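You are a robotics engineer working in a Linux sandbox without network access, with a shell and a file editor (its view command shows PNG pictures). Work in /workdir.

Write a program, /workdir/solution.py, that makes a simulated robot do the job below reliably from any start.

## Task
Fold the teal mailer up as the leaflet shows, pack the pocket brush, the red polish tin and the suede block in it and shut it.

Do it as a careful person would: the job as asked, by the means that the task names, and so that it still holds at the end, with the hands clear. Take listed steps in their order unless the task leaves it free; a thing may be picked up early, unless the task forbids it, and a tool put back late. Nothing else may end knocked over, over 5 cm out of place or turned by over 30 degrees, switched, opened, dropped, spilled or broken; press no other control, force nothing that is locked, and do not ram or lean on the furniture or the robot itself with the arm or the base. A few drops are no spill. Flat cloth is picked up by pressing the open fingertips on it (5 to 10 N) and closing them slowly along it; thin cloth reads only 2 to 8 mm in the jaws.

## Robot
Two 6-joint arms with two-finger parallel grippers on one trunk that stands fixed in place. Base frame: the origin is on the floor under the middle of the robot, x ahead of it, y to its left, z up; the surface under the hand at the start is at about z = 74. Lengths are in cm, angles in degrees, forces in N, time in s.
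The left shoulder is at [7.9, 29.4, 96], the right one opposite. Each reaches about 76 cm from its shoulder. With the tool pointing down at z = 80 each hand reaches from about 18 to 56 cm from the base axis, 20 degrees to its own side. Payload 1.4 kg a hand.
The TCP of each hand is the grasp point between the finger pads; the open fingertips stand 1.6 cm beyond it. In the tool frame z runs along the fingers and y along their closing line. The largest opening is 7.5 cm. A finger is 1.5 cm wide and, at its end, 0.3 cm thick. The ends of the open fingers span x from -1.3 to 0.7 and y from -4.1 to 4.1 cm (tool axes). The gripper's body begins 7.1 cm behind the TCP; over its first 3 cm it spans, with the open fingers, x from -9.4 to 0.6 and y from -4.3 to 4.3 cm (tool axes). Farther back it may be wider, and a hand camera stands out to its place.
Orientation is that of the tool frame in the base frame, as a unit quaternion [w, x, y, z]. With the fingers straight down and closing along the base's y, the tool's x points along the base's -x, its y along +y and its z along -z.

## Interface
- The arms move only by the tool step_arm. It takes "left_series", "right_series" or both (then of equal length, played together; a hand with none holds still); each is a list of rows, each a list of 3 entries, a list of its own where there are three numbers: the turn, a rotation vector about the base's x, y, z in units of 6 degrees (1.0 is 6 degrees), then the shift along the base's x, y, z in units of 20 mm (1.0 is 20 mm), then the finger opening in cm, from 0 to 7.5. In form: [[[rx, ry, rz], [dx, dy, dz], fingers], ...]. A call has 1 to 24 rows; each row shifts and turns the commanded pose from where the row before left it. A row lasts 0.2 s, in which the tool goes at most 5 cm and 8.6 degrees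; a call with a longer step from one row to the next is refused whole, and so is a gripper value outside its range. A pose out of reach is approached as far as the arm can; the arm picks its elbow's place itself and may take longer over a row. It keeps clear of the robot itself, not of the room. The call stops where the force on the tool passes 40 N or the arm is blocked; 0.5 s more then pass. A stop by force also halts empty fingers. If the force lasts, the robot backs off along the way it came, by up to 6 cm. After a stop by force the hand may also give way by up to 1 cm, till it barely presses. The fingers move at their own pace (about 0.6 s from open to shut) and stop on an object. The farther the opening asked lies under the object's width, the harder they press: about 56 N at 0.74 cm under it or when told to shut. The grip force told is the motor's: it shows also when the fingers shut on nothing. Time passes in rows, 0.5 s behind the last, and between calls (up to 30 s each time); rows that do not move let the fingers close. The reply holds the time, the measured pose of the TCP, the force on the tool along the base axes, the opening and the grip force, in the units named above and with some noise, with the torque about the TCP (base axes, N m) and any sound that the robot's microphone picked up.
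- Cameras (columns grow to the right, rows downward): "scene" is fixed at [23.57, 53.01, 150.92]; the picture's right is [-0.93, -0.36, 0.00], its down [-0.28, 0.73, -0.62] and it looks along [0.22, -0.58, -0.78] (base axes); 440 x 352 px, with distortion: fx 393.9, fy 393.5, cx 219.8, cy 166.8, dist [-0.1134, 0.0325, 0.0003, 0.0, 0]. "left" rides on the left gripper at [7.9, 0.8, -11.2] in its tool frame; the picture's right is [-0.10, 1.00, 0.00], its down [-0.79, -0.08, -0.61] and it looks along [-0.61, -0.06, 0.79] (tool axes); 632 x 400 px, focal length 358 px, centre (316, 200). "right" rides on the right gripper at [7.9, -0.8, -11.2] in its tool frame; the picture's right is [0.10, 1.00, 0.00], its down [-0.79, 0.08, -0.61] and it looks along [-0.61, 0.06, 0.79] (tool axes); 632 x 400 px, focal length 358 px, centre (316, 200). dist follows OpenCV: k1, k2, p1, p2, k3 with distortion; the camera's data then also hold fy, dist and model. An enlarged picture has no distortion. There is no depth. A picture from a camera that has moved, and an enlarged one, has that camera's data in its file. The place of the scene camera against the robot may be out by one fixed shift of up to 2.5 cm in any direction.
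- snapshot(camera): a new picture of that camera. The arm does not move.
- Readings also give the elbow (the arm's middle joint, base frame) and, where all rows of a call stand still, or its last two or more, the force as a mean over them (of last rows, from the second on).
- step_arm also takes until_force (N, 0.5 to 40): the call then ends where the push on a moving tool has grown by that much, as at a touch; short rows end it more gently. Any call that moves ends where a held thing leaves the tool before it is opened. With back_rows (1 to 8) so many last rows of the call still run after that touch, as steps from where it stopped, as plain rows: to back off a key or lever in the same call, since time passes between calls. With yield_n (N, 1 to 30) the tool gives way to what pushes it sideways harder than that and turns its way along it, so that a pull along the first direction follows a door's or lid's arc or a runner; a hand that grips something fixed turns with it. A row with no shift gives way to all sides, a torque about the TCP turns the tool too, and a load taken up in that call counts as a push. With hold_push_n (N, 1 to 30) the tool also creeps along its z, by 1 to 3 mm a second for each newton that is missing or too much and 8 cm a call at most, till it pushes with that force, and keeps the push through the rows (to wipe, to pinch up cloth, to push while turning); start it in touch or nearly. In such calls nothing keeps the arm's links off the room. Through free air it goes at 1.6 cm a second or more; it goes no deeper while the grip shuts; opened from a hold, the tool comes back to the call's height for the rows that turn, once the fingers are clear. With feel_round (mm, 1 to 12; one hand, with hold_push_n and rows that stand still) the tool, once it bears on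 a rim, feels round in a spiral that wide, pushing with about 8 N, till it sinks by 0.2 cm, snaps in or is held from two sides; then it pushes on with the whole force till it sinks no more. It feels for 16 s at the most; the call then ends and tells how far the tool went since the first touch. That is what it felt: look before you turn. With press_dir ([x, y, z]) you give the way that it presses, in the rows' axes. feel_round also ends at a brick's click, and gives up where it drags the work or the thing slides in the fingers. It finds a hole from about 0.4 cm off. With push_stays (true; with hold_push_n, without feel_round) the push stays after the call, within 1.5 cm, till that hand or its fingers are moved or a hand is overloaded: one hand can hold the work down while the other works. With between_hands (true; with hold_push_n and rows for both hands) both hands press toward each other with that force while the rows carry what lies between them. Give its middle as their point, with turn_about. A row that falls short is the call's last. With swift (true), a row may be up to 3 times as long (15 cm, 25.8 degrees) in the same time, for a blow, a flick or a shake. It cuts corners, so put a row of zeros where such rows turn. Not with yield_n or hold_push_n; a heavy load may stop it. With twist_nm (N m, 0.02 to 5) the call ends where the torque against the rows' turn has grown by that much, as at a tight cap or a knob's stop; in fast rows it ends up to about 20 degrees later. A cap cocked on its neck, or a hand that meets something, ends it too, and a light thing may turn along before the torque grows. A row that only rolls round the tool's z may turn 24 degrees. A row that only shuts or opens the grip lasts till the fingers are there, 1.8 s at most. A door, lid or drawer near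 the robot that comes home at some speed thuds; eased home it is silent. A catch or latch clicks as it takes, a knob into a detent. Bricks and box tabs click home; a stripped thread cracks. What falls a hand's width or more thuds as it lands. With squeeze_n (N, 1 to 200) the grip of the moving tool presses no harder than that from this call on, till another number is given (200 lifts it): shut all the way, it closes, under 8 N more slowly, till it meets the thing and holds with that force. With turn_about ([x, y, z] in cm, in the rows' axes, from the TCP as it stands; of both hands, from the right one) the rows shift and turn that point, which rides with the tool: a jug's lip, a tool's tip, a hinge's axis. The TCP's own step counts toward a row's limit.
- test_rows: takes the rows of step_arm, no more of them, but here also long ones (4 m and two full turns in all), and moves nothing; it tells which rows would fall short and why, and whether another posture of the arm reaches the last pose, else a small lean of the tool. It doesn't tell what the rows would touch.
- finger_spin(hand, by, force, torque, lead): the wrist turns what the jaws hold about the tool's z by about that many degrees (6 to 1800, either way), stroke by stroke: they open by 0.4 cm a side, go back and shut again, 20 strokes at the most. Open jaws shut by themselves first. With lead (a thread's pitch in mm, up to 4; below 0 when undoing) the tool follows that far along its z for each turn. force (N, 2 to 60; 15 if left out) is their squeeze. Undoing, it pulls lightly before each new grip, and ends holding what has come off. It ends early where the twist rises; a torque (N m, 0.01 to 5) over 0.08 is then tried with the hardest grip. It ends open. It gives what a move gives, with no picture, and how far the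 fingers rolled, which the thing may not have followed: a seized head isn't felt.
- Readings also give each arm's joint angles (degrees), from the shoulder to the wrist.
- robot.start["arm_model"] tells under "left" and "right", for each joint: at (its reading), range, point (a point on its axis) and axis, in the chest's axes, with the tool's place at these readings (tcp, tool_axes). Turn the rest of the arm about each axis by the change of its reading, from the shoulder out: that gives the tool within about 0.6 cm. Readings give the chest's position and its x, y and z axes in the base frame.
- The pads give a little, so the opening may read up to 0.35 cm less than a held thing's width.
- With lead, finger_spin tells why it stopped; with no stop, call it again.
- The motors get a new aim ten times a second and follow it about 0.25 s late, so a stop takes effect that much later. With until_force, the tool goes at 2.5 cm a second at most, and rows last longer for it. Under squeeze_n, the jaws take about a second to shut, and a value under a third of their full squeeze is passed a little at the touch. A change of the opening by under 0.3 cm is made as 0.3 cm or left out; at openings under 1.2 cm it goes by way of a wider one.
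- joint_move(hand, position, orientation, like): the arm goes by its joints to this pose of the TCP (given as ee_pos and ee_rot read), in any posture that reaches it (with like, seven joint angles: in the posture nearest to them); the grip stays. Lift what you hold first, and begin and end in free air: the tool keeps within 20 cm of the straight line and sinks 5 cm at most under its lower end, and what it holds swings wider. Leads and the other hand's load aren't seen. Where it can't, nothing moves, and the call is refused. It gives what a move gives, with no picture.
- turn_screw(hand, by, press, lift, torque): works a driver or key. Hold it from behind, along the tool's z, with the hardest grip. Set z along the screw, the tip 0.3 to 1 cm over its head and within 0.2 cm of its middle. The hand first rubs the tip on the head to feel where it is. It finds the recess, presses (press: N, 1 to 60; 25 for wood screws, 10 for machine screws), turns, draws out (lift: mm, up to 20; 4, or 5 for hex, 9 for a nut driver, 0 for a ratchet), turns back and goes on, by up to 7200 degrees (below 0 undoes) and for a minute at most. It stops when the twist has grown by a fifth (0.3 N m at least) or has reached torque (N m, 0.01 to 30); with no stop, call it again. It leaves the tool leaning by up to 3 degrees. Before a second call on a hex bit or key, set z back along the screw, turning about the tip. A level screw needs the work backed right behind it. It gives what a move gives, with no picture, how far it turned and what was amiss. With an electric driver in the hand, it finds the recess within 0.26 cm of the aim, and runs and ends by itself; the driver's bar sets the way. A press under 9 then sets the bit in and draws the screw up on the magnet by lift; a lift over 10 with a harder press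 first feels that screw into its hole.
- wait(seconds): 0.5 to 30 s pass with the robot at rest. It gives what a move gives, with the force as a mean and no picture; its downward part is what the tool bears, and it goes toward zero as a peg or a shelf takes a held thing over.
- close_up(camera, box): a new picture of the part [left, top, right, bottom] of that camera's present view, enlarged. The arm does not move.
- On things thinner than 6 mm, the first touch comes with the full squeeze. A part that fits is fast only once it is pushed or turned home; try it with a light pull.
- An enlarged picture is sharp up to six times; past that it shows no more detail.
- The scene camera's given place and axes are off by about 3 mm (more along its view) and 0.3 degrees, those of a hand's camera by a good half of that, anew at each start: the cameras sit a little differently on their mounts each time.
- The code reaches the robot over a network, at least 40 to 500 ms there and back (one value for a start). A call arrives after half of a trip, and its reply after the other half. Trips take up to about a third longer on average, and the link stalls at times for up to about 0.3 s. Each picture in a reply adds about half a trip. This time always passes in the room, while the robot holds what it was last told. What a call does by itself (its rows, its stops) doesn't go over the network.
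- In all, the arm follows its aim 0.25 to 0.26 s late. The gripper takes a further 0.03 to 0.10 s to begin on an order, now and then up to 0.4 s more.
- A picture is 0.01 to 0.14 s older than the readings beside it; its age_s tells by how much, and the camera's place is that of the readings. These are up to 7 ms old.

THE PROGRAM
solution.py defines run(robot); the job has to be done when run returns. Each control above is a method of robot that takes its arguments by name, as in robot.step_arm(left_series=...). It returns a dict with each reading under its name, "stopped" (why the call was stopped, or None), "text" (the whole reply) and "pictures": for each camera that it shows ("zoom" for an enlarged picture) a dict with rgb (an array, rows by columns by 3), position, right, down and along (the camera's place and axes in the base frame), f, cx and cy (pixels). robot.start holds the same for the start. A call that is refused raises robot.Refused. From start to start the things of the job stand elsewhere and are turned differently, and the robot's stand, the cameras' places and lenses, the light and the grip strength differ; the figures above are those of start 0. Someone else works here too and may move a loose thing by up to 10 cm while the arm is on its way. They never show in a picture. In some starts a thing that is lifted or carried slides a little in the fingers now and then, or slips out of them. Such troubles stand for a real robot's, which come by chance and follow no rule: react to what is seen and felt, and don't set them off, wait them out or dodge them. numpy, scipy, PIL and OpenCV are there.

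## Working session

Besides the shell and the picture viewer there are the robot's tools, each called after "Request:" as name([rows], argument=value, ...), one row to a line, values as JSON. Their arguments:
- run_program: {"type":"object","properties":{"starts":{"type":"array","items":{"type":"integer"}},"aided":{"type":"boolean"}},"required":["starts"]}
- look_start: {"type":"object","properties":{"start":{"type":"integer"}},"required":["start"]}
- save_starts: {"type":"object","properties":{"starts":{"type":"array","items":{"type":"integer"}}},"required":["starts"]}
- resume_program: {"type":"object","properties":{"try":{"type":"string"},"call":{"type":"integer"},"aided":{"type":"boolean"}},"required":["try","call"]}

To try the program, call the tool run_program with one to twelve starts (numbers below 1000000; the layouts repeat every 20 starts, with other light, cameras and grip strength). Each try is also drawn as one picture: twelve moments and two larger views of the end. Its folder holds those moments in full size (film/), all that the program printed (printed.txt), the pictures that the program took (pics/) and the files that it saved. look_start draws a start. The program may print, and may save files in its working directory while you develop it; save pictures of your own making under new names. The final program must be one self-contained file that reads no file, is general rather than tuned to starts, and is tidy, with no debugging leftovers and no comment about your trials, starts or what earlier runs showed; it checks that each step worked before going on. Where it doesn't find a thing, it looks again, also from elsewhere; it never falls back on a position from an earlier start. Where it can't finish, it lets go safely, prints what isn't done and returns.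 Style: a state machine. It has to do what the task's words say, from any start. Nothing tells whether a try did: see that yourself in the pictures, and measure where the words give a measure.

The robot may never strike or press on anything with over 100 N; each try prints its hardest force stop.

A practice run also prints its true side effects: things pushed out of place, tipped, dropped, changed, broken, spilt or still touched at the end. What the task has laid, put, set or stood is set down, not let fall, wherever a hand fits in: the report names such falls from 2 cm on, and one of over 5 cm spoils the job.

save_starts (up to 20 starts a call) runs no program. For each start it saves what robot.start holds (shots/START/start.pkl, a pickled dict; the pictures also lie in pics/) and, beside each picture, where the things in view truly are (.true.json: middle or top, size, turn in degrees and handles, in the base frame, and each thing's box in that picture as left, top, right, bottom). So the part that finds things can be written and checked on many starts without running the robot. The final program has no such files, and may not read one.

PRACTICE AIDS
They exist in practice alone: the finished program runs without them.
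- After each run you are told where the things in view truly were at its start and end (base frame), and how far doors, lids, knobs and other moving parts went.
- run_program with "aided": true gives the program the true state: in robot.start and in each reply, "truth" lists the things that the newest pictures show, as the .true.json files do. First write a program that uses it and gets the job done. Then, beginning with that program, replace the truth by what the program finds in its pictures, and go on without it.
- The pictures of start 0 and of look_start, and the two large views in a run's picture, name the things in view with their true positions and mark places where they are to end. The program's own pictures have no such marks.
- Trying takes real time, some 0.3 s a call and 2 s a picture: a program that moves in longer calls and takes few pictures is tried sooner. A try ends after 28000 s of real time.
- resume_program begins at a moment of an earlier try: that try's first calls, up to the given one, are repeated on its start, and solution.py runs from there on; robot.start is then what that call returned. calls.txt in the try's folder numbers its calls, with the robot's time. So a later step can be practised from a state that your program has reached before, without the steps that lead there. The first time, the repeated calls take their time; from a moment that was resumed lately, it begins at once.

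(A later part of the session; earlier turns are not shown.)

```bash
cd /workdir && cat dev/src/b_mailer.py dev/src/c_room.py dev/src/x_harness.py
```

```text
# ---------------------------------------------------------------- the mailer's shape

CARD = 0.16


def mirrored(points):
    return points + [(x, -y) for x, y in points[::-1]]


def part(side, name):
    return f'{SIDE_NAME[side]} {name}'


def build_panels():
    """name -> (parent, point on the crease, direction from the crease outward, outline) on the flat blank."""
    notch = [(-10.01 + 1.05 * cos(angle), 1.05 * sin(angle)) for angle in (15, 45, 70, 90)]
    corner = [(22.0 + 2.1 * sin(angle), 4.72 + 2.1 * cos(angle)) for angle in (0, 22, 45, 68, 90)]
    ear = [(5.1, 7.84), (5.1, 11.85), (5.5, 12.22), (8.3, 12.22), (9.75, 9.75), (9.85, 7.84)]
    wing = [(10.25, 7.25), (10.3, 7.8), (10.55, 8.5), (11.37, 9.6), (12.68, 10.69), (14.15, 11.62),
            (17.45, 11.62), (18.95, 7.25)]
    panels = {
        'floor': (None, None, None, mirrored([(-4.85, 8.08), (4.85, 8.08)])),
        'front': ('floor', -4.85 * X, -X, mirrored(notch + [(-10.01, 7.84), (-4.85, 7.84)])),
        'back': ('floor', 4.85 * X, X, mirrored([(4.85, 7.84), (10.04, 7.84)])),
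        'lid': ('back', 10.04 * X, X, mirrored([(10.04, 7.25), (19.43, 7.25)])),
        'tuck': ('lid', 19.43 * X, X, mirrored([(19.43, 6.82)] + corner)),
    }
    for side in (LEFT, RIGHT):
        for name, parent, y, outline in (
                ('outer', 'floor', 8.08, [(-4.9, 8.08), (-4.9, 13.28), (4.9, 13.28), (4.9, 8.08)]),
                ('top', part(side, 'outer'), 13.28, [(-4.62, 13.28), (-4.6, 13.77), (4.6, 13.77), (4.62, 13.28)]),
                ('inner', part(side, 'top'), 13.77, [(-4.6, 13.77), (-4.32, 18.76), (4.32, 18.76), (4.6, 13.77)]),
                ('front ear', 'front', 7.84, [(-x, y) for x, y in ear]),
                ('back ear', 'back', 7.84, ear),
                ('wing', 'lid', 7.25, wing)):
            panels[part(side, name)] = parent, side * y * Y, side * Y, [(x, side * y) for x, y in outline]
    return panels


PANELS = build_panels()
CREASES = list(PANELS)[1:]


def panel_frames(folds):
    """name -> (R, shift) that carry a point of the flat blank to its folded place in the mailer's frame."""
    frames = {'floor': (np.eye(3), CARD / 2 * Z)}
    for name in CREASES:
        parent, crease, outward, _ = PANELS[name]
        R, shift = frames[parent]
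        own = turn(np.array([outward[1], -outward[0], 0]) * folds.get(name, 0.0))
        frames[name] = R @ own, shift + R @ (crease - own @ crease)
    return frames


def outline_samples(spacing):
    """Panel index, place and outward direction of points along every panel's outline."""
    samples = []
    for index, (*_, outline) in enumerate(PANELS.values()):
        corners = np.array([(x, y, 0) for x, y in outline])
        following = np.roll(corners, -1, axis=0)
        normal = unit(np.cross(corners, following).sum(axis=0))
        for start, end in zip(corners, following):
            count = round(np.linalg.norm(end - start) / spacing)
            samples += [(index, start + (end - start) * (i + 0.5) / count, unit(np.cross(end - start, normal)))
                        for i in range(count)]
    return [np.array(column) for column in zip(*samples)]


def face_samples(spacing):
    """Panel index and place of points all over the panels."""
    samples = [(index, (x, y, 0)) for index, (*_, outline) in enumerate(PANELS.values())
               for x in np.arange(-10, 25, spacing) for y in np.arange(-20, 20, spacing)
               if cv2.pointPolygonTest(np.float32(outline), (x, y), False) > 0]
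    return [np.concatenate(pair) for pair in zip(zip(*samples), outline_samples(spacing))]


CARD_PANEL, CARD_PLACE = face_samples(1.25)


def folded(panel, place, folds):
    """Where points of the flat blank lie in the mailer's frame when it is folded so."""
    R, shift = (np.array(column) for column in zip(*panel_frames(folds).values()))
    return np.einsum('nij,nj->ni', R[panel], place) + shift[panel]


def raised_card(states):
    """Points of the card that stand off the table in any of these states of folding."""
    points = np.vstack([folded(CARD_PANEL, CARD_PLACE, folds) for folds in states])
    return points[points[:, 2] > 0.6]


# ---------------------------------------------------------------- room between things

STAND_FRONT, STAND_TOP = 17.0, 88.0
# Balls (x, y, z, radius) in the tool frame that fill the gripper with its camera, and one finger.
GRIPPER_BALLS = np.array([(x, y, -8.5, 2.2) for x in (-7.5, -4.4, -1.3) for y in (-2.5, 0, 2.5)] + [
    (-4.4, 0, -12, 3.1), (-4.4, 0, -15.5, 3.3), (9.0, 0, -12.2, 2.4), (5, 0, -12.6, 1.6), (1, 0, -13, 1.6)])
FINGER_BALLS = np.array([(0, 0.2, 1.0, 0.5), (-0.3, 0.3, -0.2, 0.7), (-1.8, 0.3, -0.6, 0.6), (-0.5, 0.5, -1.8, 0.9),
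                         (-3.0, 0.5, -2.0, 0.8), (-0.6, 0.7, -3.5, 1.1), (-4.3, 0.7, -3.5, 1.0),
                         (-0.8, 1.0, -5.3, 1.4), (-4.0, 1.0, -5.3, 1.4), (-7.3, 1.0, -5.9, 1.2)])


def hand_balls(place, R, opening):
    fingers = FINGER_BALLS + [0, opening / 2, 0, 0]
    balls = np.vstack([GRIPPER_BALLS, fingers, fingers * [1, -1, 1, 1]])
    return np.column_stack([place + (balls[:, :3] - FINGERTIP) @ R.T, balls[:, 3]])


def arm_balls(hand, q, opening):
    q_true = q + hand.errors[:6]
    elbow, forearm, wrist, *_ = arm_chain(hand.side, q_true)
    R = turn(-hand.side * q_true[0] * Z) @ turn((q_true[1] + q_true[2] - 90) * Y)
    motor = R @ turn(q_true[3] * Y) @ Z
    links = [(*(wrist + out * motor), 3.7) for out in (0, 3.5, 6.5)]
    links += [(*((wrist + forearm) / 2 + 2 * motor), 4.0), (*elbow, 5.0)]
    links += [(*(forearm - back * R @ X), 4.0) for back in (0, 5, 10, 15, 20)]
    return np.vstack([hand_balls(*hand.pose_at(q), opening), links])


def room_between(balls, others):
    """Least distance between two sets of balls; the others may be bare points."""
    if not len(others):
        return np.inf
    distances = cdist(balls[:, :3], others[:, :3]) - balls[:, 3:]
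    return (distances - others[:, 3] if others.shape[1] > 3 else distances).min()


def room_to_stand(balls):
    beyond = np.maximum(balls[:, [0, 2]] - [STAND_FRONT, STAND_TOP], 0)
    return (np.linalg.norm(beyond, axis=1) - balls[:, 3]).min()


def room_to_table(balls):
    """Of the gripper's body and camera."""
    body = balls[:len(GRIPPER_BALLS)]
    return (body[:, 2] - body[:, 3]).min() - TABLE


def joint_room(q):
    """How far, in degrees, the arm is from a joint's end or from being stretched out."""
    return min((q - JOINT_LOW).min(), (JOINT_HIGH - q).min(), q[2] - 24)

import time, pickle, itertools
np.set_printoptions(precision=1,suppress=True,linewidth=170)
LOG=open('log.txt','w')
def log(*a): print(*a,file=LOG); LOG.flush()
def short(n): return ''.join(w[0] for w in n[12:].split()).upper()
CAL={0:{1:[0.44,0.11,0.39,-0.84,2.27,2.14,-0.24,-0.14,0.09,0.24,-0.41,-0.11,0.24,-0.05,-0.11,0.1,0.04,-0.01],-1:[0.01,0.16,1.02,1.3,-0.03,-0.48,0.96,-0.12,-0.09,-0.22,-0.69,0.,-0.5,-0.04,0.31,-0.07,-0.18,-0.11]},
9:{1:[1.14,0.38,-0.19,-3.57,3.73,-2.97,-1.53,-0.22,0.27,0.23,-0.63,-0.29,0.02,-0.06,0.25,0.09,-0.05,0.04],-1:[-0.03,0.14,0.2,3.68,0.87,3.11,1.42,-0.06,-0.3,0.07,-0.4,-0.01,-0.23,-0.11,0.32,-0.04,-0.22,-0.05]},
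14:{1:[-0.02,-0.35,0.53,-1.19,0.27,1.32,-0.39,0.01,0.01,0.16,-0.1,0.01,0.13,0.01,-0.03,0.16,-0.11,-0.01],-1:[0.11,-0.3,0.56,2.39,0.18,0.77,1.15,-0.05,-0.15,-0.26,-0.04,0.03,-0.16,-0.1,0.21,0.09,-0.13,0.03]}}
class Spy:
    def __init__(s,robot):
        s.robot=robot; s.start=robot.start; s.Refused=robot.Refused; s.T={}; s.n=0; s.upd(robot.start)
    def upd(s,r):
        for t in r.get('truth',[]): s.T[t['name']]=t
        s.now={t['name'] for t in r.get('truth',[])}; s.r=r
        odd=[k for k in r if not k.startswith(('left_','right_','chest','time','truth','text','pictures','stopped','left joints','right joints','arm_model'))]
        odd=[k for k in odd if 'so far' not in k]
        if odd and 'pictures' in r and not r['pictures']: log('NOTE',s.n,{k:r[k] for k in odd})
        if r.get('stopped'): log('STOP',s.n,r['stopped'])
    def __getattr__(s,k):
        def f(**kw):
            r=getattr(s.robot,k)(**kw); s.n+=1; s.upd(r); return r
        return f
def proj(c,P):
    d=np.atleast_2d(P)-c['position']; z=d@c['along']; x=d@c['right']/z; y=d@c['down']/z
    if c.get('dist') is not None:
        r=x*x+y*y; k=1+c['dist'][0]*r+c['dist'][1]*r*r; x,y=x*k,y*k
    return np.c_[c['cx']+c['f']*x,c['cy']+c.get('fy',c['f'])*y]
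V=lambda *a: np.array(a,float)
TOLD={}; DRY=[False]; LAB=[None]
class Lab:
    def __init__(s,robot,start=9):
        LAB[0]=s; s.seen={}; s.folds={}; s.touch=(); s.worst={}; s.spy=Spy(robot); s.body=Body(s.spy); s.L,s.R=s.body.hands[1],s.body.hands[-1]; s.H=s.body.hands
        for k,h in s.H.items(): e=np.array(CAL[start][k]); h.errors=np.r_[e[:12],e[15:]]; h.camera_shift=e[12:15]
        for k,h in s.H.items():
            if RESUMED: t=RESUMED[k]; h.told=(np.array(t[0]),np.array(t[1])); h.play=np.array(t[2]); h.aim=np.array(t[3]); h.opening=t[4]; h.push=np.array(t[5]); h.finger=t[6]
        if DRY[0]: s.o=V(41,-4.5,74); s.M=turn(-22*Z); return
        s.sc=s.spy.snapshot(camera='scene')['pictures']['scene']; s.find()
    def find(s):
        if DRY[0]: return
        m=s.spy.T['teal mailer']; s.o=np.r_[m['centre'][:2],74.]; s.M=turn((m['yaw']+90)*Z)
    def W(s,p,R=None,g=None,F=None): return (None if p is None else s.o+s.M@np.array(p,float),None if R is None else s.M@R,g,None if F is None else s.M@np.array(F,float))
    def go(s,h,*stops,pace=2.,**kw): return s.body.play({h:h.line([s.W(*t) for t in stops],pace)},**kw)
    def truth(s,n): return s.spy.T['teal mailer '+n]['now']
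    def fly(s,h,stop): return travel(s,h,*s.W(*stop)[:3])
    def at(s,h): p,R=h.pose; return s.M.T@(p-s.o),s.M.T@R
    def tip(s,h): p,R=s.at(h); return p+h.finger*R[:,1]
    def state(s):
        T=s.spy.T; m=T.get('teal mailer'); o=''
        if m: o='M %s y%.0f t%s '%(s.M.T@(m['centre']-s.o),wrapped(m['yaw']+90-bearing(s.M[:,0])),m['tilt'])
        return o+' '.join('%s=%.0f'%(short(n),t['now']) for n,t in sorted(T.items()) if 'now' in t and n in s.spy.now and abs(t['now']-s.seen.get(n,0))>1.5 and not s.seen.__setitem__(n,t['now']))
    def show(s,tag,*hs):
        if DRY[0]: log('%-14s'%tag,' '.join('%s %.1f'%e for e in s.worst.items())); s.worst={}; return
        o='%d %s'%(s.spy.n+RES0,tag)
        for h in hs: o+=' |%s e%s F%s g%.1f'%(h.name[0],(h.pose[0]-h.goal[0])@s.M,np.round(h.felt@s.M),h.gap)
        log(o.replace('  ',' ').replace('. ',' '),'|',s.state().replace('  ',' '))
    def zoom(s,p=(0,0,2),w=16):
        if DRY[0]: return
        P=s.o+s.M@p; u=proj(s.sc,P)[0]; w=max(37,w*s.sc['f']/np.linalg.norm(P-s.sc['position']))
        u=np.clip(u,[w,w*.8],[440-w,352-w*.8])
        s.spy.close_up(camera='scene',box=[int(u[0]-w),int(u[1]-w*.8),int(u[0]+w),int(u[1]+w*.8)])
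    def snap(s,c): return None if DRY[0] else s.spy.snapshot(camera=c)['pictures'][c]
    def card(s,folds=None,skip=()):
        P=folded(CARD_PANEL,CARD_PLACE,s.folds if folds is None else folds); keep=(P[:,2]>.6)&~np.isin(CARD_PANEL,[list(PANELS).index(n) for n in skip])
        return s.o+P[keep]@s.M.T
_play=Body.play
def play(self,ways,**kw):
    if not DRY[0]:
        r=_play(self,ways,**kw)
        TOLD[LAB[0].spy.n+RES0]={k:[np.asarray(v).tolist() for v in (*h.told,h.play,h.aim,h.opening,h.push,h.finger)] for k,h in self.hands.items()}; pickle.dump(TOLD,open('told.pkl','wb'))
        if r and 'meet' in r: raise Setback(r)
        return r
    A=LAB[0]; n=max(map(len,ways.values())); card=A.card(skip=A.touch)
    for i in range(n):
        S={h:arm_balls(h,*(ways[h][min(i,len(ways[h])-1)][:2] if h in ways else (h.aim,h.opening))) for h in self.hands.values()}
        c={'hands':room_between(*S.values())}
        for h in ways:
            q,g,F=ways[h][min(i,len(ways[h])-1)]; h.row(q,g,F); h.q=q; h.gap=g
            c.update(stand=room_to_stand(S[h]),table=room_to_table(S[h]),card=room_between(S[h],card),joint=joint_room(q),lead=-np.linalg.norm(h.order(q,F)[0]-h.order(q,0*Z)[0]))
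        for k,v in c.items(): A.worst[k]=min(v,A.worst.get(k,99))
Body.play=play
def lean(a,b,cam): return pointing(-V(np.tan(np.radians(a)),np.tan(np.radians(b)),1),V(*cam))
def park(A,*hs):
    for h in hs: travel(A,h,V(32,34*h.side,94),pointing(-Z,-X),None)
def travel(A,h,place,R,g):
    o=A.H[-h.side]; other=arm_balls(o,o.aim,o.opening); card=A.card(); p0,R0=h.goal; best=None
    shifts=[None]+[u*Z+w*h.side*Y for u,w in ((6,0),(0,9),(7,9),(14,0),(14,12))]
    for a,b in sorted(itertools.product(range(len(shifts)),repeat=2),key=sum):
        try: way=h.swing([(p+shifts[i],T,g,None) for p,T,i in ((p0,R0,a),(place,R,b)) if i]+[(place,R,g,None)])
        except Setback:
            if a==b==0: raise
            continue
        c=[]
        for q,op,_ in way:
            B=arm_balls(h,q,op); c.append(min(room_between(B,other)-1,room_between(B,card),room_to_stand(B),(B[:,2]-B[:,3]).min()-TABLE))
        cost=(np.maximum(0,2.5-np.array(c))**2).sum()+.02*len(way)
        if best is None or cost<best[0]: best=cost,way
        if min(c)>=min(2.5,c[-1]): break
    return A.body.play({h:best[1]})
def search(A,h,spots,keys,states,press=16,against=V(0,0,0),g=0,top=4):
    w=A.H[-h.side]; qs=[w.joints_for(*A.W(p,T)[:2]) for p,T,g_ in keys]
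    assert all(q is not None for q in qs),qs
    work=np.vstack([arm_balls(w,q,k[2]) for q,k in zip(qs,keys)]); card=A.o+raised_card(states)@A.M.T; out=[]
    for sp in spots:
      for a,b in itertools.product(range(-45,46,15),repeat=2):
        for ro in range(0,360,30):
            T=lean(a,b,(cos(ro),sin(ro),0)); q=h.joints_for(*A.W(sp,T)[:2])
            if g and abs(T[2,1])>.03: continue
            if q is None or joint_room(q)<12 or h.joints_for(*A.W(sp-9*T[:,2],T)[:2]) is None: continue
            lead=np.linalg.norm(arm_chain(h.side,q+h.levers(q)@(against-press*Z)/JOINT_STIFFNESS)[3]-arm_chain(h.side,q)[3])
            if lead>11: continue
            B=arm_balls(h,q,g)
            c=(room_between(B,work)-1.5,room_to_stand(B),room_to_table(B),room_between(B,card)+1)
            out.append((min(min(c),4)+.01*sum(np.minimum(c,6))-.01*np.hypot(a,b),sp,a,b,ro,np.array(c),round(lead,1)))
    for b in sorted(out,key=lambda e:-e[0])[:top]: log('   ',h.name,b[1:])
def low(T,g=0): return abs(T[2,0])*.6+abs(T[2,1])*(g/2+.25)
def hold(A,h,sp,T,press=16,against=V(0,0,0),g=0):
    sp=V(*sp)+(CARD+low(T,g))*Z; h.finger=0
    A.fly(h,(sp-10*T[:,2],T,g)); A.go(h,(sp+.5*Z,)); A.go(h,(sp,None,None,-press*Z),(None,None,None,against-press*Z),pace=.5); A.show('hold',h)
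def unhold(A,h,back=10):
    p,R=h.goal; A.body.play({h:h.line([(None,None,None,0*Z),(p+1*Z,None,None,None),(p+Z-back*R[:,2],None,None,None)],2)})
def drag(A,h,goal,head,press=10):
    T=pointing(V(0,0,-1),V(0,h.side,0)); sp=V(0,10.7*h.side,0); h.finger=0
    A.fly(h,(sp+10*Z,T,7.5)); A.go(h,(sp+.4*Z,)); A.go(h,(sp,None,None,[0,0,-press]),pace=.3)
    p,R=h.goal; tw=wrapped(head-bearing(A.M[:,0])); tw+=np.clip(tw,-3.5,3.5); d=np.r_[goal,74]+turn(head*Z)@sp-(A.o+A.M@sp)
    F=-press*Z+.4*press*unit(d)
    A.body.play({h:h.line([(None,None,None,F),(p+d,turn(tw*Z)@R,None,F),(None,None,None,-press*Z)],.8,4)})
    if DRY[0]: A.o=np.r_[goal,74.]; A.M=turn(head*Z)
    unhold(A,h); A.find(); A.show('dragged to %s %.0f'%(A.o[:2],bearing(A.M[:,0])))
def safely(f):
    def run(robot):
        try: f(robot)
        except Exception:
            import traceback; log(traceback.format_exc()[-700:])
    return run
```

```bash
cd /workdir && cat dev/skills.py dev/sk2.py
```

```text
def claw(A,h,hinge,out,length,cam,S=12,press=19,top=26,back=.9,tilt=0,share=.3,rows=4):
    hinge=V(*hinge); g=min(7.5,length+back+.7); a=hinge-out*back+(CARD+.6*abs(sin(tilt)))*Z; ax=np.cross(out,Z)
    T=turn(tilt*np.cross(Z,cam))@pointing(-Z,cam); sg=np.sign(T[:,1]@(-out))
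    def P(th,g,dz=0): Q=turn(th*ax); return a+Q@out*g/2+dz*Z,Q@T
    h.finger=sg*g/2*share
    A.fly(h,(P(-1.3,g)[0]-8*T[:,2],T,g)); A.go(h,P(-1.3,g,.4),(*P(-1.3,g),g,-press*Z),pace=1.5)
    d=length+back
    w=h.line([A.W(*P(-1.3,d),d-.8,-press*Z)],.1); w+=[w[-1]]*3
    A.body.play({h:w},squeeze_n=S); g1=h.gap
    h.finger=sg*d/2
    A.go(h,*[(*P(th,d-.1),d-1,-press*Z) for th in np.linspace(-1.3,top,rows+1)[1:]],pace=1,squeeze_n=S); A.show('claw d%.2f %.2f %.2f'%(d,g1,h.gap))
    A.go(h,(*P(top,7.5),7.5,-3*Z),(*P(top*.8,7.5,1.5),7.5,0*Z),(P(0,7.5,1.5)[0]-7*T[:,2],T,7.5,0*Z),pace=1.5,squeeze_n=200); A.show('let go'); h.finger=0
def arc(hinge,out,up,r,t0,t1,T,M,radial=0,extra=0*Z,thick=.45,step=10):
    rad=lambda t: out*cos(t)+up*sin(t); f=lambda v,t: v(t) if callable(v) else v
    return [(V(*hinge)+rad(t)*f(r,t)+thick*rad(t-90),f(T,t),None,f(M,t)/f(r,t)*rad(t+90)-f(radial,t)*rad(t)+extra) for t in np.linspace(t0,t1,1+int(np.ceil(abs(t1-t0)/step)))[1:]]
ramp=lambda x,y: lambda t: np.interp(t,x,y)
def carry(hinge,out,L,c,t0,t1,T,M,radial=0,step=10):
    dl=lambda t: max(0,90-t-np.degrees(np.arctan2(-T(t)[:,2]@out,-T(t)[2,2])))
    return [p for t in np.linspace(t0,t1,1+int(np.ceil(abs(t1-t0)/step)))[1:] for p in arc(hinge,out,Z,L-c*cos(dl(t)),t-1,t,T,M,radial,thick=.4+c*sin(dl(t)))]
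TW=lean(-10,48,-X)
def lid_path(t0,t1,M):
    b=ramp([50,110],[10.2,6]); drop=ramp([50,110],[1.8,0]); o=[]
    for t in np.linspace(t0,t1,1+int(np.ceil(abs(t1-t0)/8)))[1:]:
        n=V(-sin(t),0,cos(t)); m=M(t) if callable(M) else M
        o.append((V(4.85+11.5*cos(t)+1.0*(t<90)+1.0*sin(t)*(t>=90),b(t),11.5*sin(t)-drop(t)-.4*min(0,cos(t))),TW,0,m/11.5*n-np.interp(t,[30,70],[.7,0])*Y*(m>0)))
    return o
def lid_up(A):
    L,R=A.L,A.R
    claw(A,R,(-4.85,-4,0),-X,5.16,-Y,tilt=25,top=28)
    hold(A,R,(-8.5,-4,0),lean(0,-25,-Y),press=4); A.show('pedal')
    z=low(TW)+.1
    A.fly(L,(V(17.4,16,5),TW,0)); A.go(L,((17.4,13,z),),((17.4,10.2,z),),pace=1); A.show('under',L)
    unhold(A,R,4); hold(A,R,(0,-4,0),lean(0,-30,-Y),press=18,g=4)
    for t0,t1 in ((10,40),(40,70),(70,105)):
        A.go(L,*lid_path(t0,t1,13),pace=1.5); A.show(t1,L)
    A.go(L,*lid_path(105,42,0),((14,19,9),)); unhold(A,R); A.show('free'); A.folds={'back':52}
def back_over(A,top=150):
    L,R=A.L,A.R; A.fly(L,(V(14.5,17,8),TW,0)); A.touch=('lid','back','left wing','tuck'); A.go(L,*lid_path(35,40,0))
    for t0,t1 in ((40,105),(105,125),(125,top)):
        A.go(L,*lid_path(t0,t1,ramp([50,100],[0,12])),pace=1.5); A.show(t1,L)
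    A.go(L,*lid_path(top,60,0),((11,17,12),),pace=2); A.show('free'); A.touch=(); A.folds['back']=80
TF=lambda t: lean(np.interp(t,[30,90],[-30,-10]),25,Y)
def front_up(A,top=95):
    L,R=A.L,A.R
    hold(A,R,(0,-4,0),lean(0,-30,-Y),press=18,g=4,against=-1*X)
    z=low(TF(0))+.05
    A.fly(L,(V(-13,8,6),TF(0),0)); A.go(L,((-11,6,z+.8),),((-11,6,z),),((-9.9,6,z),None,None,2*X),pace=.8); A.show('at edge',L)
    for t0,t1 in ((12,40),(40,70),(70,top)):
        A.go(L,*carry((-4.85,6,0),-X,5.16,.9,t0,t1,TF,11,radial=ramp([25,60],[3,.5])),pace=.8); A.show(t1,L)
    A.go(L,*carry((-4.85,6,0),-X,5.16,.9,top,35,TF,0,step=20),((-11,7,3.5),),pace=2); unhold(A,R); A.show('free'); A.folds['front']=50
def front_over(A,top=150):
    L,R=A.L,A.R
    hold(A,R,(0,-14.5,0),lean(0,-20,-Y),press=16,g=7.5,against=-1*X)
    A.touch=('front',); A.find()
    for t0,t1 in ((30,100),(100,130),(130,top)):
        A.go(L,*carry((-4.85,4,0),-X,5.16,1.5,t0,t1,TF,ramp([50,95],[0,11])),pace=.8); A.show(t1,L)
    A.go(L,*carry((-4.85,4,0),-X,5.16,1.5,top,60,TF,0,step=20),((-10,7,6),),pace=1.5); A.show('free'); A.touch=(); A.folds['front']=80
def compliance(h):
    J=h.levers(h.q,h.finger); return J.T@(np.radians(J)/JOINT_STIFFNESS[:,None])
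def spat(out,ln,cam): return pointing(-out*sin(ln)-Z*cos(ln),cam)
def sweep(A,h,hinge,out,up,angles,r,T,M,thick=.25,radial=0,step=8,tag='',adapt=.7,lim=(.4,2.2)):
    """tip on an arc; the moment is adapted to the lag after each leg"""
    k=1.; f=lambda v,t: v(t) if callable(v) else v
    for t0,t1 in zip(angles,angles[1:]):
        A.go(h,*arc(hinge,out,up,r,t0,t1,T,lambda t:k*f(M,t),radial,thick=thick,step=step),pace=1.5)
        n=A.M@(out*cos(t1+90)+up*sin(t1+90)); lag=(h.goal[0]-h.pose[0])@n
        A.show('%s%d k%.2f lag%.1f'%(tag,t1,k,lag),h)
        if f(M,t1): k=np.clip(k+adapt*lag/(n@compliance(h)@n)*f(r,t1)/f(M,t1),*lim)
SPOTS=[(0,0),(0,5),(7.5,0),(7.5,6),(-7.5,3),(-7.5,6.5),(7,10),(-7,10),(0,10.7),(0,16.2),(13,0),(13,6),(15.5,9),(18,4)]
SPOTS=[V(a,b*k,0) for a,b in SPOTS for k in ((1,-1) if b else (1,))]
def presses(A,h,poses):
    card=(A.card()-A.o)@A.M; out=[]
    for p,ro,ln in itertools.product(SPOTS,range(0,360,45),(18,36)):
        if abs(p[0])<4 and abs(p[1])<8: continue
        cam=V(cos(ro),sin(ro),0); T=spat(cam,ln,cam); p=p+(CARD+low(T))*Z; S=[(o+M@p,M@T) for o,M in poses]
        if any(P[0]<29 or unit(shoulder(h.side)-P)@R[:,0]<-.1 for P,R in S): continue
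        qs=[h.joints_for(*st,6) for st in S+[(P-7*R[:,2],R) for P,R in (S[0],S[-1])]]
        if any(q is None or joint_room(q)<6 for q in qs): continue
        B=[arm_balls(h,q,0) for q in qs[:len(S)]]
        if min(map(room_to_stand,B))>2 and min(room_between(b,o+card@M.T) for b,(o,M) in zip(B,poses))>.8: out.append((p,T,B,ln,ro))
    return out
def turn_to(A,goal,head,press=16):
    for attempt in range(4):
        tw=wrapped(head-bearing(A.M[:,0])); d=np.r_[goal,74]-A.o; t0=time.time()
        if abs(tw)<5 and np.linalg.norm(d)<1.5: return
        tw=tw*1.1+np.clip(tw,-3,3)
        for share in (1,.6,.3):
            at=lambda s:(A.o+d*s*share,turn(tw*s*share*Z)@A.M)
            pairs=sorted(itertools.product(*[presses(A,h,[at(s) for s in np.linspace(0,1,4)]) for h in (A.L,A.R)]),key=lambda e:-min(np.linalg.norm(e[0][0]-e[1][0]),24)+(e[0][3]+e[1][3])/12)
            pair=next((e for e in pairs if np.linalg.norm(e[0][0]-e[1][0])>12 and all(room_between(*bb)>3 for bb in zip(e[0][2],e[1][2]))),None)
            if pair: break
        dt=time.time()-t0; park(A,A.R)
        for h,(p,T,*_) in zip((A.L,A.R),pair): h.finger=0; A.fly(h,(p-7*T[:,2],T,0))
        n=int(max(abs(tw)/4,np.linalg.norm(d))*share)+2; W={}
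        for h,(p,T,*_) in zip((A.L,A.R),pair): W[h]=h.line([A.W(p+.5*Z,T)],2)
        A.body.play(W)
        for h,(p,T,*_) in zip((A.L,A.R),pair):
            S=[(o+M@p,M@T) for o,M in map(at,np.linspace(0,1,n+1))]; F=[-press*Z+.33*press*(b[0]-a[0])/max(.2,np.linalg.norm(b[0]-a[0])) for a,b in zip(S,S[1:])]
            W[h]=[(h.joints_for(*S[0]),0,-press*k*Z) for k in (.3,.6,1,1)]+[(h.joints_for(*st),0,f) for st,f in zip(S,F[:1]+F)]+[(h.joints_for(*S[-1]),0,-press*k*Z) for k in (1,.5,0)]
        A.body.play(W)
        if DRY[0]: A.o,A.M=at(1)
        A.body.play({h:h.line([(h.goal[0]+Z,None,None,None),(h.goal[0]+Z-6*h.goal[1][:,2],None,None,None)],2) for h in W}); A.find()
        A.show('%.1fs %s %s turned to %s %.0f'%(dt,share,[(*e[0][:2].tolist(),*e[3:]) for e in pair],A.o[:2],bearing(A.M[:,0])))
def under(A,h,hinge,out,L,T,deep=.9):
    hinge=V(*hinge); p=hinge+out*(L+1.3)
    A.fly(h,(p+2*Z-5*T[:,2],T,0)); A.go(h,(p+1.2*Z,),(p-.05*Z,),pace=1); A.go(h,(hinge+out*(L-deep)-.05*Z,),pace=.6); A.show('under',h)
def see_saw(A,s,top=48):
    L,R=A.H[s],A.H[-s]; T=spat(-X,55,s*Y); H=(4.85,-2.5*s,.1)
    hold(A,L,(7,0,0),spat(X,40,s*Y),press=14)
    under(A,R,(-4.85,-2.5*s,0),-X,5.16,T,deep=.7); A.touch=tuple(PANELS)
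    sweep(A,R,H,-X,Z,[0,15,30,top],ramp([0,15],[14.1,13.8]),T,ramp([0,15,30],[4,20,12]),adapt=.4)
    A.go(R,*arc(H,-X,Z,13.9,top,10,T,0,step=15),((-12,-2.5*s,2.5),),pace=2); unhold(A,L); A.show('free'); A.touch=()
def back_wall(A,s,top=141):
    L,R=A.H[s],A.H[-s]; T=spat(X,55,s*Y); Th=spat(-X,58,s*Y)
    park(A,L); A.fly(R,(V(-3.8,0,4)-6*Th[:,2],Th,0)); A.go(R,((-3.3,0,4),),((-3.8,0,.7),),pace=1); A.go(R,((-3.8,0,.45),None,None,-10*Z)); A.show('hold',R)
    A.touch=('lid','back','tuck','left wing','right wing'); A.find()
    A.fly(L,((26,0,3),T,0)); A.go(L,((21.5,0,2),))
    r=ramp([0,50,100],[17,17,10]); H=(4.85,0,.1)
    sweep(A,L,H,X,Z,[10,30,50,75,100,125,top],r,T,ramp([15,40],[0,11]),adapt=.3)
    A.go(L,*arc(H,X,Z,10,top,55,T,0,step=20),pace=3); unhold(A,R); A.show('free'); A.touch=(); A.folds['back']=73
def front_wall(A,s,top=138):
    L,R=A.H[s],A.H[-s]; T=spat(-X,55,s*Y); H=(-4.85,-2.5*s,.1)
    hold(A,L,(1.5,-s,0),lean(-3,22*s,s*Y),press=15)
    under(A,R,H,-X,5.16,T,deep=.7); A.touch=('front',)
    sweep(A,R,H,-X,Z,[3,25,50,80,110,top],ramp([0,50],[4.3,4.]),T,11)
    A.go(R,*arc(H,-X,Z,4.3,top,60,T,0,step=20),((-10,-2.5*s,6),),pace=2); unhold(A,L); A.show('free'); A.touch=(); A.folds['front']=73
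def walls(A,s=-1):
    L,R=A.H[s],A.H[-s]
    turn_to(A,[35.5,-4*s],92*s)
    park(A,L); claw(A,R,(-4.85,-2.5*s,0),-X,5.16,s*Y,tilt=0,top=25); A.find()
    see_saw(A,s); A.find()
    back_wall(A,s); A.find(); front_wall(A,s); A.find()
    park(A,R); swivel(A,L,s,[38,0],0)

def swivel(A,h,s,goal,head):
    T=lean(-6,20*s,s*Y); p=V(-5.6,-3.8*s,2.6); h.finger=0
    A.fly(h,(p-7*T[:,2],T,4.5)); A.go(h,(p,)); A.body.play({h:h.stay(5,0)},squeeze_n=20); A.show('pinched',h)
    tw=wrapped(head-bearing(A.M[:,0])); d=np.r_[goal,74]-A.o
    A.body.play({h:h.line([(A.o+d*k+turn(tw*k*Z)@A.M@p,turn(tw*k*Z)@A.M@T,None,None) for k in np.linspace(0,1,7)[1:]],2,7.5)},squeeze_n=20); A.show('swung',h)
    if DRY[0]: A.o=np.r_[goal,74.]; A.M=turn(head*Z)
    A.body.play({h:h.stay(3,4)+h.line([(h.goal[0]-7*h.goal[1][:,2],None,4,None)],2)},squeeze_n=200); A.find(); A.show('at %s %.0f'%(A.o[:2],bearing(A.M[:,0])))
def hold_floor(A,s): hold(A,A.H[-s],(0,-4*s,0),spat(-s*Y,28,-s*Y),press=16)
def ear(A,s,wall,top=115):
    h=A.H[s]; e=1 if wall=='back' else -1; w=A.folds[wall]=A.folds[wall] if DRY[0] else A.truth(wall+' wall'); along=V(e*cos(w),0,sin(w)); inward=V(-e*sin(w),0,cos(w))
    T=lean(-20 if e>0 else 0,55*s,-X); lead=1.5 if e>0 else 2.2
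    H=V(4.85*e,7.84*s,.08)+2.1*along; p=H+3.4*s*Y-lead*inward; p[2]=max(p[2],.8); A.touch=(wall,part(s,wall+' ear'))
    A.fly(h,(p+4*s*Y+2*Z,T,0)); A.go(h,(p+2*s*Y,),(p,))
    sweep(A,h,H,s*Y,inward,[-10,45,90,top],3.3,T,ramp([0,15,40],[0,5,3]),thick=.55,step=14,adapt=.3)
    A.go(h,*arc(H,s*Y,inward,3.5,top,55,T,0,step=25),(H+7*s*Y+2*inward+2*Z,),pace=2); A.show('free'); A.touch=(); A.folds[part(s,wall+' ear')]=65
def claw(A,h,hinge,out,length,cam,S=9,press=20,top=35,back=.3,tilt=0,share=.3,rows=3):
    hinge=V(*hinge); g=min(7.5,length+back+.7); a=hinge-out*back+(CARD+.6*abs(sin(tilt)))*Z; ax=np.cross(out,Z)
    T=turn(tilt*np.cross(Z,cam))@pointing(-Z,cam); sg=np.sign(T[:,1]@(-out))
    def P(th,g,dz=0): Q=turn(th*ax); return a+Q@out*g/2+dz*Z,Q@T
    h.finger=sg*g/2*share
    A.fly(h,(P(-1.3,g)[0]-8*T[:,2],T,g)); A.go(h,P(-1.3,g,.4),(*P(-1.3,g),g,-press*Z),pace=1.5)
    d=length+back
    w=h.line([A.W(*P(-1.3,d),d-2,-press*Z)],.1); w+=[w[-1]]*3
    A.body.play({h:w},squeeze_n=S); A.show('claw d%.2f %.2f'%(d,h.gap))
    h.finger=sg*d/2; ths=np.linspace(-1.3,top,rows+1)
    for t0,t1 in zip(ths,ths[1:]):
        A.go(h,*[(*P(th,d-.1),d-2,-press*Z) for th in ((t0+t1)/2,t1)],pace=1,squeeze_n=S); A.show('  %.0f g%.2f'%(t1,h.gap))
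    A.go(h,(*P(top,7.5),7.5,-3*Z),(*P(top*.7,7.5,1.5),7.5,0*Z),(P(0,7.5,2)[0]-7*T[:,2],T,7.5,0*Z),pace=1.5,squeeze_n=200); A.show('let go'); h.finger=0
def side_wall(A,s):
    h=A.H[s]; T=spat(s*Y,55,-X); P=lambda b,z,a=0: V(a,b*s,z)
    under(A,h,(0,13.77*s,0),s*Y,5.05,T,deep=.7); A.touch=[n for n in PANELS if SIDE_NAME[s] in n and 'wing' not in n]
    A.go(h,(P(17.6,1.7),None,None,P(-1.5,1.5)),(P(16.8,2.6),None,None,P(-1.5,1.5)),pace=.7); A.show('lifted',h)
    A.go(h,(P(15.6,2.3),None,None,P(-2.5,1.)),(P(14.9,2.2),None,None,P(-2.5,1.5)),pace=.7); A.show('wedged',h)
    sweep(A,h,P(8.08,.1),s*Y,Z,[17,40,70,100],7.1,T,ramp([20,40,70,100],[14,10,10,14]),thick=0,adapt=.4)
    J=lean(-20,0,-X); k=np.sign(J[:,1]@P(-1,0)); h.finger=0
    tip=lambda b,z,g,T=J,F=P(0,0): (P(b,z,-.7)-k*g/2*T[:,1],T,g,F)
    A.go(h,tip(9.5,7.6,0,lean(-10,35*s,-X)),tip(10.8,8.5,0),tip(10.8,8.5,7.5),pace=1); A.show('jaws',h); h.finger=k*3.75
    for pts in (((8,8.8,P(-2,0)),(5.8,8.2,P(-2,-1))),((4.3,6.2,P(-1,-2)),),((4.5,4,P(0,-2.3)),),((5.1,2.4,P(1,-2)),)):
        A.go(h,*[tip(b,z,7.5,F=F) for b,z,F in pts],pace=1); A.show(str(pts[-1][:2]),h)
    A.zoom((0,8*s,3),9); h.finger=0
    for g in (5,3,1.5,0):
        A.go(h,(P(7.85+g*.13,2.2,-.7),J,g,P(0,-2)),(None,),(None,),squeeze_n=20); A.show('gap %s'%g,h)
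    A.zoom((0,8*s,3),9)
    A.go(h,(None,None,3,0*Z),(None,),(None,),squeeze_n=200); A.show('open',h)
    A.go(h,(P(7.85,2.2,-.7)-9*J[:,2],)); A.show('free'); A.touch=()
    A.folds.update({part(s,n):90 for n in ('outer','top','inner','front ear','back ear')})
def ears(A):
    for s in (1,-1):
        A.find(); hold_floor(A,s); ear(A,s,'front'); ear(A,s,'back'); 
        if s==1: unhold(A,A.H[-s]); park(A,A.H[-s])
```

```bash
cd /workdir && cat dev/sk3.py dev/x1[0-4].py; ls runs | tail -14; ls start0 start0/pics; cat runs/061_start9/log.txt
```

```text
def morph(x,Ts):
    def f(t):
        i=int(np.clip(np.searchsorted(x,t)-1,0,len(x)-2)); return turn(turn_between(Ts[i],Ts[i+1])*np.interp(t,x[i:i+2],[0,1]))@Ts[i]
    return f
def back_wall(A,s,mid=139,top=165):
    L,R=A.H[s],A.H[-s]; T=spat(X,55,s*Y); Th=spat(-X,60,s*Y)
    park(A,L); A.fly(R,(V(-3.8,0,4)-6*Th[:,2],Th,0)); A.go(R,((-3.3,0,4),),((-3.8,0,.7),),pace=1); A.go(R,((-3.8,0,.45),None,None,-10*Z)); A.show('hold',R)
    A.touch=('lid','back','tuck','left wing','right wing'); A.find()
    A.fly(L,((26,0,3),T,0)); A.go(L,((21.5,0,2),))
    r=ramp([0,50,75,115],[17,17,12,4.5]); H=(4.85,0,.1)
    sweep(A,L,H,X,Z,[10,30,50,75,95,115,mid],r,T,ramp([15,40],[0,11]),adapt=.3,lim=(.8,2))
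    A.go(L,(None,None,None,V(-1.5,0,-3.)))
    A.go(R,(None,None,None,0*Z),((-4.8,0,1.2),),(V(-4.8,0,1.2)-12*Th[:,2],)); A.show('holder out',L)
    for t0,t1 in ((mid,150),(150,158),(158,top)):
        A.go(L,*arc(H,X,Z,4.5,t0,t1,T,ramp([135,142,150,160],[12,18,50,90]),ramp([135,148,160],[1.2,3.5,4]),thick=.25,step=4),pace=1.5); A.show(t1,L)
    A.go(L,*arc(H,X,Z,4.4,top,150,T,0,step=20),*arc(H,X,Z,4.2,150,70,T,0,step=20),((10,0,5),),pace=2); A.show('free'); A.touch=(); A.folds.update({'back':95,'left back ear':-42,'right back ear':-42})
def on_front(w,r,b): return V(-4.85-r*cos(w),b,.08+r*sin(w))
def carry_to(A,h,p,T,goal,head,F=0*Z):
    tw=wrapped(head-bearing(A.M[:,0])); d=np.r_[goal,74]-A.o
    A.body.play({h:h.line([(A.o+d*k+turn(tw*k*Z)@A.M@p,turn(tw*k*Z)@A.M@T,None,F) for k in np.linspace(0,1,7)[1:]],2,7.5)}); A.show('swung',h)
    if DRY[0]: A.o=np.r_[goal,74.]; A.M=turn(head*Z)
    A.find(); A.show('at %s %.0f'%(A.o[:2],bearing(A.M[:,0])))
def raise_front(A,s):
    h=A.H[-s]; T=lambda w: spat(-X,90-w,s*Y); b=-3*s; n=V(sin(29),0,cos(29)); g=2.5; h.finger=0; A.touch=('front','left front ear','right front ear')
    low_=lambda a,z: V(a,b,z)+g/2*n
    A.fly(h,(low_(-11.5,2)-4*T(29)[:,2],T(29),g)); A.go(h,(low_(-11.5,1.2),),(low_(-11.3,0.05),),pace=1); A.go(h,(low_(-8.9,.05),),pace=.6); A.show('under',h)
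    A.go(h,(on_front(20,3.8,b)+.5*n,None,1.2),(on_front(29,3.7,b),None,0),(None,),(None,),(None,),squeeze_n=40); A.show('pinched',h)
    for w0,w1 in ((29,60),(60,103)):
        A.go(h,*[(on_front(w,3.7,b),T(w),None,-3*Z) for w in np.linspace(w0,w1,6)[1:]]); A.show(w1,h)
    A.go(h,(on_front(90,3.7,b),T(90),None,0*Z)); A.find()
    carry_to(A,h,on_front(90,3.7,b),T(90),[43,0],15*s)
    A.go(h,(on_front(70,3.7,b),T(70)),(on_front(60,3.7,b),T(60),3),(None,),(None,),(on_front(60,10,b),),squeeze_n=200); A.show('let go'); A.touch=(); A.folds['front']=52
def grip_pose(h,w=90): return on_front(w,1.1,5.6*h.side),turn((w-90)*Y)@lean(0,20*h.side,h.side*Y)
def tilt_front(A,h,w0,w1,F=12): A.go(h,*[(*grip_pose(h,w),None,-F*Z) for w in np.linspace(w0,w1,5)[1:]],(None,)); A.folds['front']=w1; A.show('front %d'%w1,h)
def grip(A,h,w=90):
    p,T=grip_pose(h,w); h.finger=0; A.touch=('front','left front ear','right front ear')
    A.fly(h,(p-8*T[:,2],T,4)); A.go(h,(p+.3*Z,))
    A.go(h,(p,None,2),(p,None,0),(None,),(None,),(None,),squeeze_n=25); A.show('pinched',h)
def ungrip(A,h,w=90):
    p,T=grip_pose(h,w); A.go(h,(None,None,None,0*Z),(None,None,2),(p+.3*Z,None,3),(None,),(p-8*T[:,2],),squeeze_n=200); A.show('ungripped'); A.touch=()
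def TT(s,al,la,ro): return turn(-al*Y)@lean(0,la*s,-X)@turn(s*ro*Z)
def blade(s,br,ln=45): o=V(cos(br),s*sin(br),0); return spat(o,ln,o)
def ear_stroke(A,s,wall,T,angles,M):
    h=A.H[s]; e=1 if wall=='back' else -1; inward=-e*X; H=V(4.85*e,7.84*s,1.6); t0,top=angles[0],angles[-1]
    at=lambda t,r: H+r*(s*Y*cos(t)+inward*sin(t))+.4*(s*Y*cos(t-90)+inward*sin(t-90)); A.touch=(wall,part(s,wall+' ear'))
    A.fly(h,(at(t0,3.3)+5*s*Y+3*Z,T(t0),0)); A.go(h,(at(t0,3.3),)); A.show('behind',h)
    sweep(A,h,H,s*Y,inward,angles,3.3,T,M,thick=.4,step=12,adapt=.3)
    t1=top*.5-15; A.go(h,*arc(H,s*Y,inward,3.3,top,t1,T,0,step=20),(at(t1,3.3)+3*s*Y+2*Z,),pace=2); A.show('free'); A.touch=(); A.folds[part(s,wall+' ear')]=top*.5
def ear(A,s,wall,top=155):
    if wall=='front': ear_stroke(A,s,wall,morph([-55,0,90,168],[blade(s,b) for b in (100,100,85,80)]),[-30,45,90,top],ramp([-10,10,40],[0,4,3.5]))
    else:
        ear_stroke(A,s,wall,lambda t:TT(s,0,55,0),[-80,0,50,105],ramp([-50,-20,40],[0,4,3.5]))
        ear_stroke(A,s,wall,lambda t:TT(s,30,47,90),[20,90,top],ramp([45,75],[0,3.5]))
def wall_pose(h): return V(-.6,7.84*h.side,2.6),lean(-28,0,-X)
def grip_wall(A,h):
    p,T=wall_pose(h); h.finger=0; A.touch=[n for n in PANELS if SIDE_NAME[h.side] in n and 'wing' not in n]
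    A.fly(h,(p-6*T[:,2],T,3.5)); A.go(h,(p,),(p,None,0),(None,),(None,),(None,),squeeze_n=20); A.show('wall pinched',h); A.touch=()
def ungrip_wall(A,h):
    p,T=wall_pose(h); A.go(h,(None,None,None,0*Z),(None,None,2.5),(None,),(None,),(p-7*T[:,2],),squeeze_n=200); A.show('ungripped')
def press(A,h,F=12): A.go(h,(None,None,None,-F*Z),(None,)); A.show('pressed',h)
def roll(A,s,first=True):
    h=A.H[s]; o=A.H[-s]; T=spat(s*Y,55,-X); P=lambda b,z,a=0: V(a,b*s,z)
    A.touch=[n for n in PANELS if 'wing' not in n and n!='lid']
    A.fly(h,(P(21,2,-1.5)-5*T[:,2],T,0)); A.go(h,(P(20.5,1.5,-1.5),),(P(20.2,.3,-1.5),),pace=1.5)
    p,G=grip_pose(o) if first else wall_pose(o); A.go(o,(None,None,None,0*Z),(p+(1.0 if first else .6)*Z,turn((3 if first else 4)*s*X)@G),(None,),pace=.3); A.show('box lifted',o)
    A.go(h,(P(17.9,.3,-1.5),),(P(17.6,1.7,-1),),pace=1); A.show('under',h)
    A.go(o,(p,G),(None,None,None,-12*Z),pace=.3); A.show('box down',o)
    if first: tilt_front(A,o,90,78)
    A.go(h,(P(16.8,2.6),None,None,P(-1.5,1.5)),(P(15.6,2.3),None,None,P(-2.5,1.)),(P(14.9,2.2),None,None,P(-2.5,1.5)),pace=.7); A.show('wedged',h)
    sweep(A,h,P(8.08,.1),s*Y,Z,[17,40,70,90],7.1,T,ramp([20,40,70,100],[14,10,10,10]),thick=0,adapt=.4)
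    if first: tilt_front(A,o,78,91)
    J=lean(-28,0,-X); k=np.sign(J[:,1]@P(-1,0)); h.finger=0
    tip=lambda b,z,g,T=J,F=P(0,0): (P(b,z,-.3)-k*g/2*T[:,1],T,g,F)
    A.go(h,tip(9.5,7.6,0,lean(-15,35*s,-X)),tip(10.8,8.5,0),tip(10.8,8.5,7.5),pace=1); A.show('jaws',h); h.finger=k*3.75
    for pts in (((8,8.8,P(-2,0)),(5.8,8.2,P(-2,-1))),((4.3,6.2,P(-1,-2)),),((4.5,4,P(0,-2.3)),),((5.1,2.4,P(1,-2)),)):
        A.go(h,*[tip(b,z,7.5,F=F) for b,z,F in pts],pace=1); A.show(str(pts[-1][:2]),h)
    h.finger=0
    A.go(h,(P(8.2,2,-.3),J,5,P(0,-1)),(None,),(P(7.2,1.6,-.3),J,2.6,P(0,0)),(None,),(None,),squeeze_n=10); A.show('gap',h)
    A.folds.update({part(s,n):90 for n in ('outer','top','inner','front ear','back ear')})
def lock(A,s):
    h=A.H[s]; P=lambda b,z,a=-.3: V(a,b*s,z)
    A.go(h,(P(7.6,2.2),None,1.2),(None,),(P(7.85,2.2),None,0),(None,),(None,),(None,),squeeze_n=8); A.show('squeezed',h)
    A.go(h,(P(7.85,1.8),None,0,-6*Z),(P(7.85,1.5),None,0,-8*Z),pace=.3,squeeze_n=8); A.show('dragged',h)
    for S in (14,22,35,56):
        A.go(h,(None,None,0),(None,),(None,),squeeze_n=S); A.show('S%d'%S,h)
    A.go(h,(None,None,0,0*Z),(None,None,2.5),(None,),(None,),squeeze_n=200); A.show('open',h)
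    A.go(h,(P(7.85,2.2)-9*(A.M.T@h.goal[1])[:,2],)); A.show('free'); A.touch=()
def erect_back(A,s,to=96):
    h=A.H[s]; T=TT(s,-6,52,0); A.touch=('back','lid',part(s,'wing'),part(s,'back ear'))
    A.fly(h,(V(7.5,13*s,6),T,0)); A.go(h,((7.2,5.5*s,3.6),))
    A.go(h,((4.85+.7+3.6*cos(to),5.5*s,3.6),None,None,-1.5*X),(None,),pace=.6); A.show('erect',h)
    A.go(h,((7.2,5.5*s,3.6),None,None,0*Z),((7.5,15*s,7),)); A.show('free'); A.touch=()
def run(robot):
    A=Lab(robot); L,R=A.L,A.R
    park(A,R); drag(A,L,[37,0],0)
    lid_up(A); A.find(); drag(A,R,[41,0],0); park(A,R); front_up(A); A.find(); front_over(A); back_over(A,145); unhold(A,R); park(A,L,R); A.show('parked'); A.zoom()
def run(robot):
    A=Lab(robot); walls(A); A.folds.update(front=70,back=66); ears(A); A.zoom(); side_wall(A,-1); unhold(A,A.L); park(A,A.L,A.R); A.zoom()
def run(robot):
    A=Lab(robot); A.folds.update(front=71,back=62); s=-1; h=A.R
    if DRY[0]: A.o=V(37.3,.4,74); A.M=np.eye(3)
    park(A,A.L)
    for a,kw in ((-3,dict(tilt=10)),(-3,dict(tilt=10,S=12,top=40))):
        A.find(); claw(A,h,(a,13.77*s,0),s*Y,5.0,-X,**kw)
        if DRY[0] or A.truth('right wall top')+A.truth('right inner wall')>7: break
    A.find(); hold_floor(A,s); ear(A,s,'front'); ear(A,s,'back'); A.zoom((0,-10,2),12); side_wall(A,-1); unhold(A,A.L); park(A,A.L,A.R); A.zoom()
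def run(robot):
    A=Lab(robot); s=-1; h=A.L
    T=spat(-X,55,s*Y); H=(-4.85,-2.5*s,.1)
    for t0,t1,M in ((138,146,35),(146,152,50),(152,158,65),(158,163,80)):
        A.go(h,*arc(H,-X,Z,4.,t0,t1,T,M,0,thick=.25,step=3),pace=1.5); A.show('%d M%d'%(t1,M),h)
    A.zoom((-3,0,1),10)
    A.go(h,*arc(H,-X,Z,4.3,160,70,T,0,step=20),((-10,-2.5*s,6),),pace=2); A.show('free')
def run(robot):
    A=Lab(robot); s=-1; A.folds.update({'front':90,'back':88}); A.folds.update({part(k,n):90 for k in (1,-1) for n in ('outer','top','inner','front ear','back ear')})
    h=A.R; T=lean(-28,0,-X); A.fly(h,(V(0,-7.8,12),T,0)); A.go(h,((0,-7.8,6),))
    for F in (5,10,20,30):
        A.go(h,((0,-7.8,5.6),None,None,-F*Z),(None,),(None,)); A.show('F%d'%F,h); log([round(A.truth('right '+n),1) for n in ('outer wall','wall top','inner wall')],A.spy.r['text'][-200:] if F==30 else '')
    A.go(h,(None,None,None,0*Z),((0,-7.8,12),)); park(A,h); A.show('end'); A.zoom((0,0,4),11); log(A.spy.T['teal mailer lid']); log(A.spy.T['teal mailer']); log(list(A.spy.T))
048_start9
049_start9
050_start9
051_start9
052_start9
053_start9
054_start9
055_start9
056_start9
057_start9
058_start9
059_start9
060_start9
061_start9
start0:
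pics

start0/pics:
000_left.json
000_left.png
000_right.json
000_right.png
000_scene.json
000_scene.png
NOTE 4 {'heard': 'click'}
172 F5 |r e[-0.4 0.1 -0 ] F[ 2  0 -10.] g0.0 | M [ 0. -0.1 0.1] y0 t0 BW=88 FW=90 LFE=89 LIW=89 LOW=90 LWT=90 L=3 RBE=89 RFE=89 ROW=90
[89.6, 84.7, 94.5] 
173 F10 |r e[-0.4 0.1 -0.2] F[ 2  0 -14.] g0.0 | M [ 0. -0.1 0.1] y0 t0 
[89.6, 84.7, 94.5] 
174 F20 |r e[-0.8 0.1 -0.6] F[ 1 -0 -22.] g0.0 | M [ 0. -0.1 0.1] y0 t0 
[89.7, 84.7, 94.5] 
175 F30 |r e[-1.2 -0 -1.3] F[ 0 -1 -30.] g0.0 | M [ 0.1 -0.1 0.1] y0 t0 
[89.6, 84.7, 94.5] 18.28, -21.51, 118.99]
right joints allow a turn about the tool's z of: [90.0, -150.0]
chest position: [-0.03, 0.0, 96.02]
chest axes: [[1.0, 0.0, 0.0004], [0.0, 1.0, -0.0001], [-0.0004, 0.0001, 1.0]]
177 end | M [ 0.3 -0.2 0.1] y2 t0 LBE=89
{'name': 'teal mailer lid', 'centre': [48.7, -1.4, 84.0], 'moves': 'turns', 'axis': [0.02, -1.0, 0.0], 'pivot': [48.9, -1.4, 79.3], 'now': 4.1, 'shut_open': [90.0, 0.0]}
{'name': 'teal mailer', 'centre': [44.0, -1.5, 74.1], 'size': [16.1, 9.7, 0.2], 'yaw': -89.0, 'tilt': 0, 'foot_top_z': [74.0, 74.2]}
['teal mailer', 'pocket brush', 'teal mailer inside', 'red polish tin', 'suede block', 'teal mailer right lid wing', 'teal mailer right wall top', 'teal mailer right front ear', 'teal mailer right outer wall', 'teal mailer left lid wing', 'teal mailer right inner wall', 'teal mailer left wall top', 'teal mailer right back ear', 'teal mailer left front ear', 'teal mailer left outer wall', 'teal mailer left inner wall', 'teal mailer left back ear', 'teal mailer lid', 'teal mailer front wall', 'teal mailer back wall']
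```

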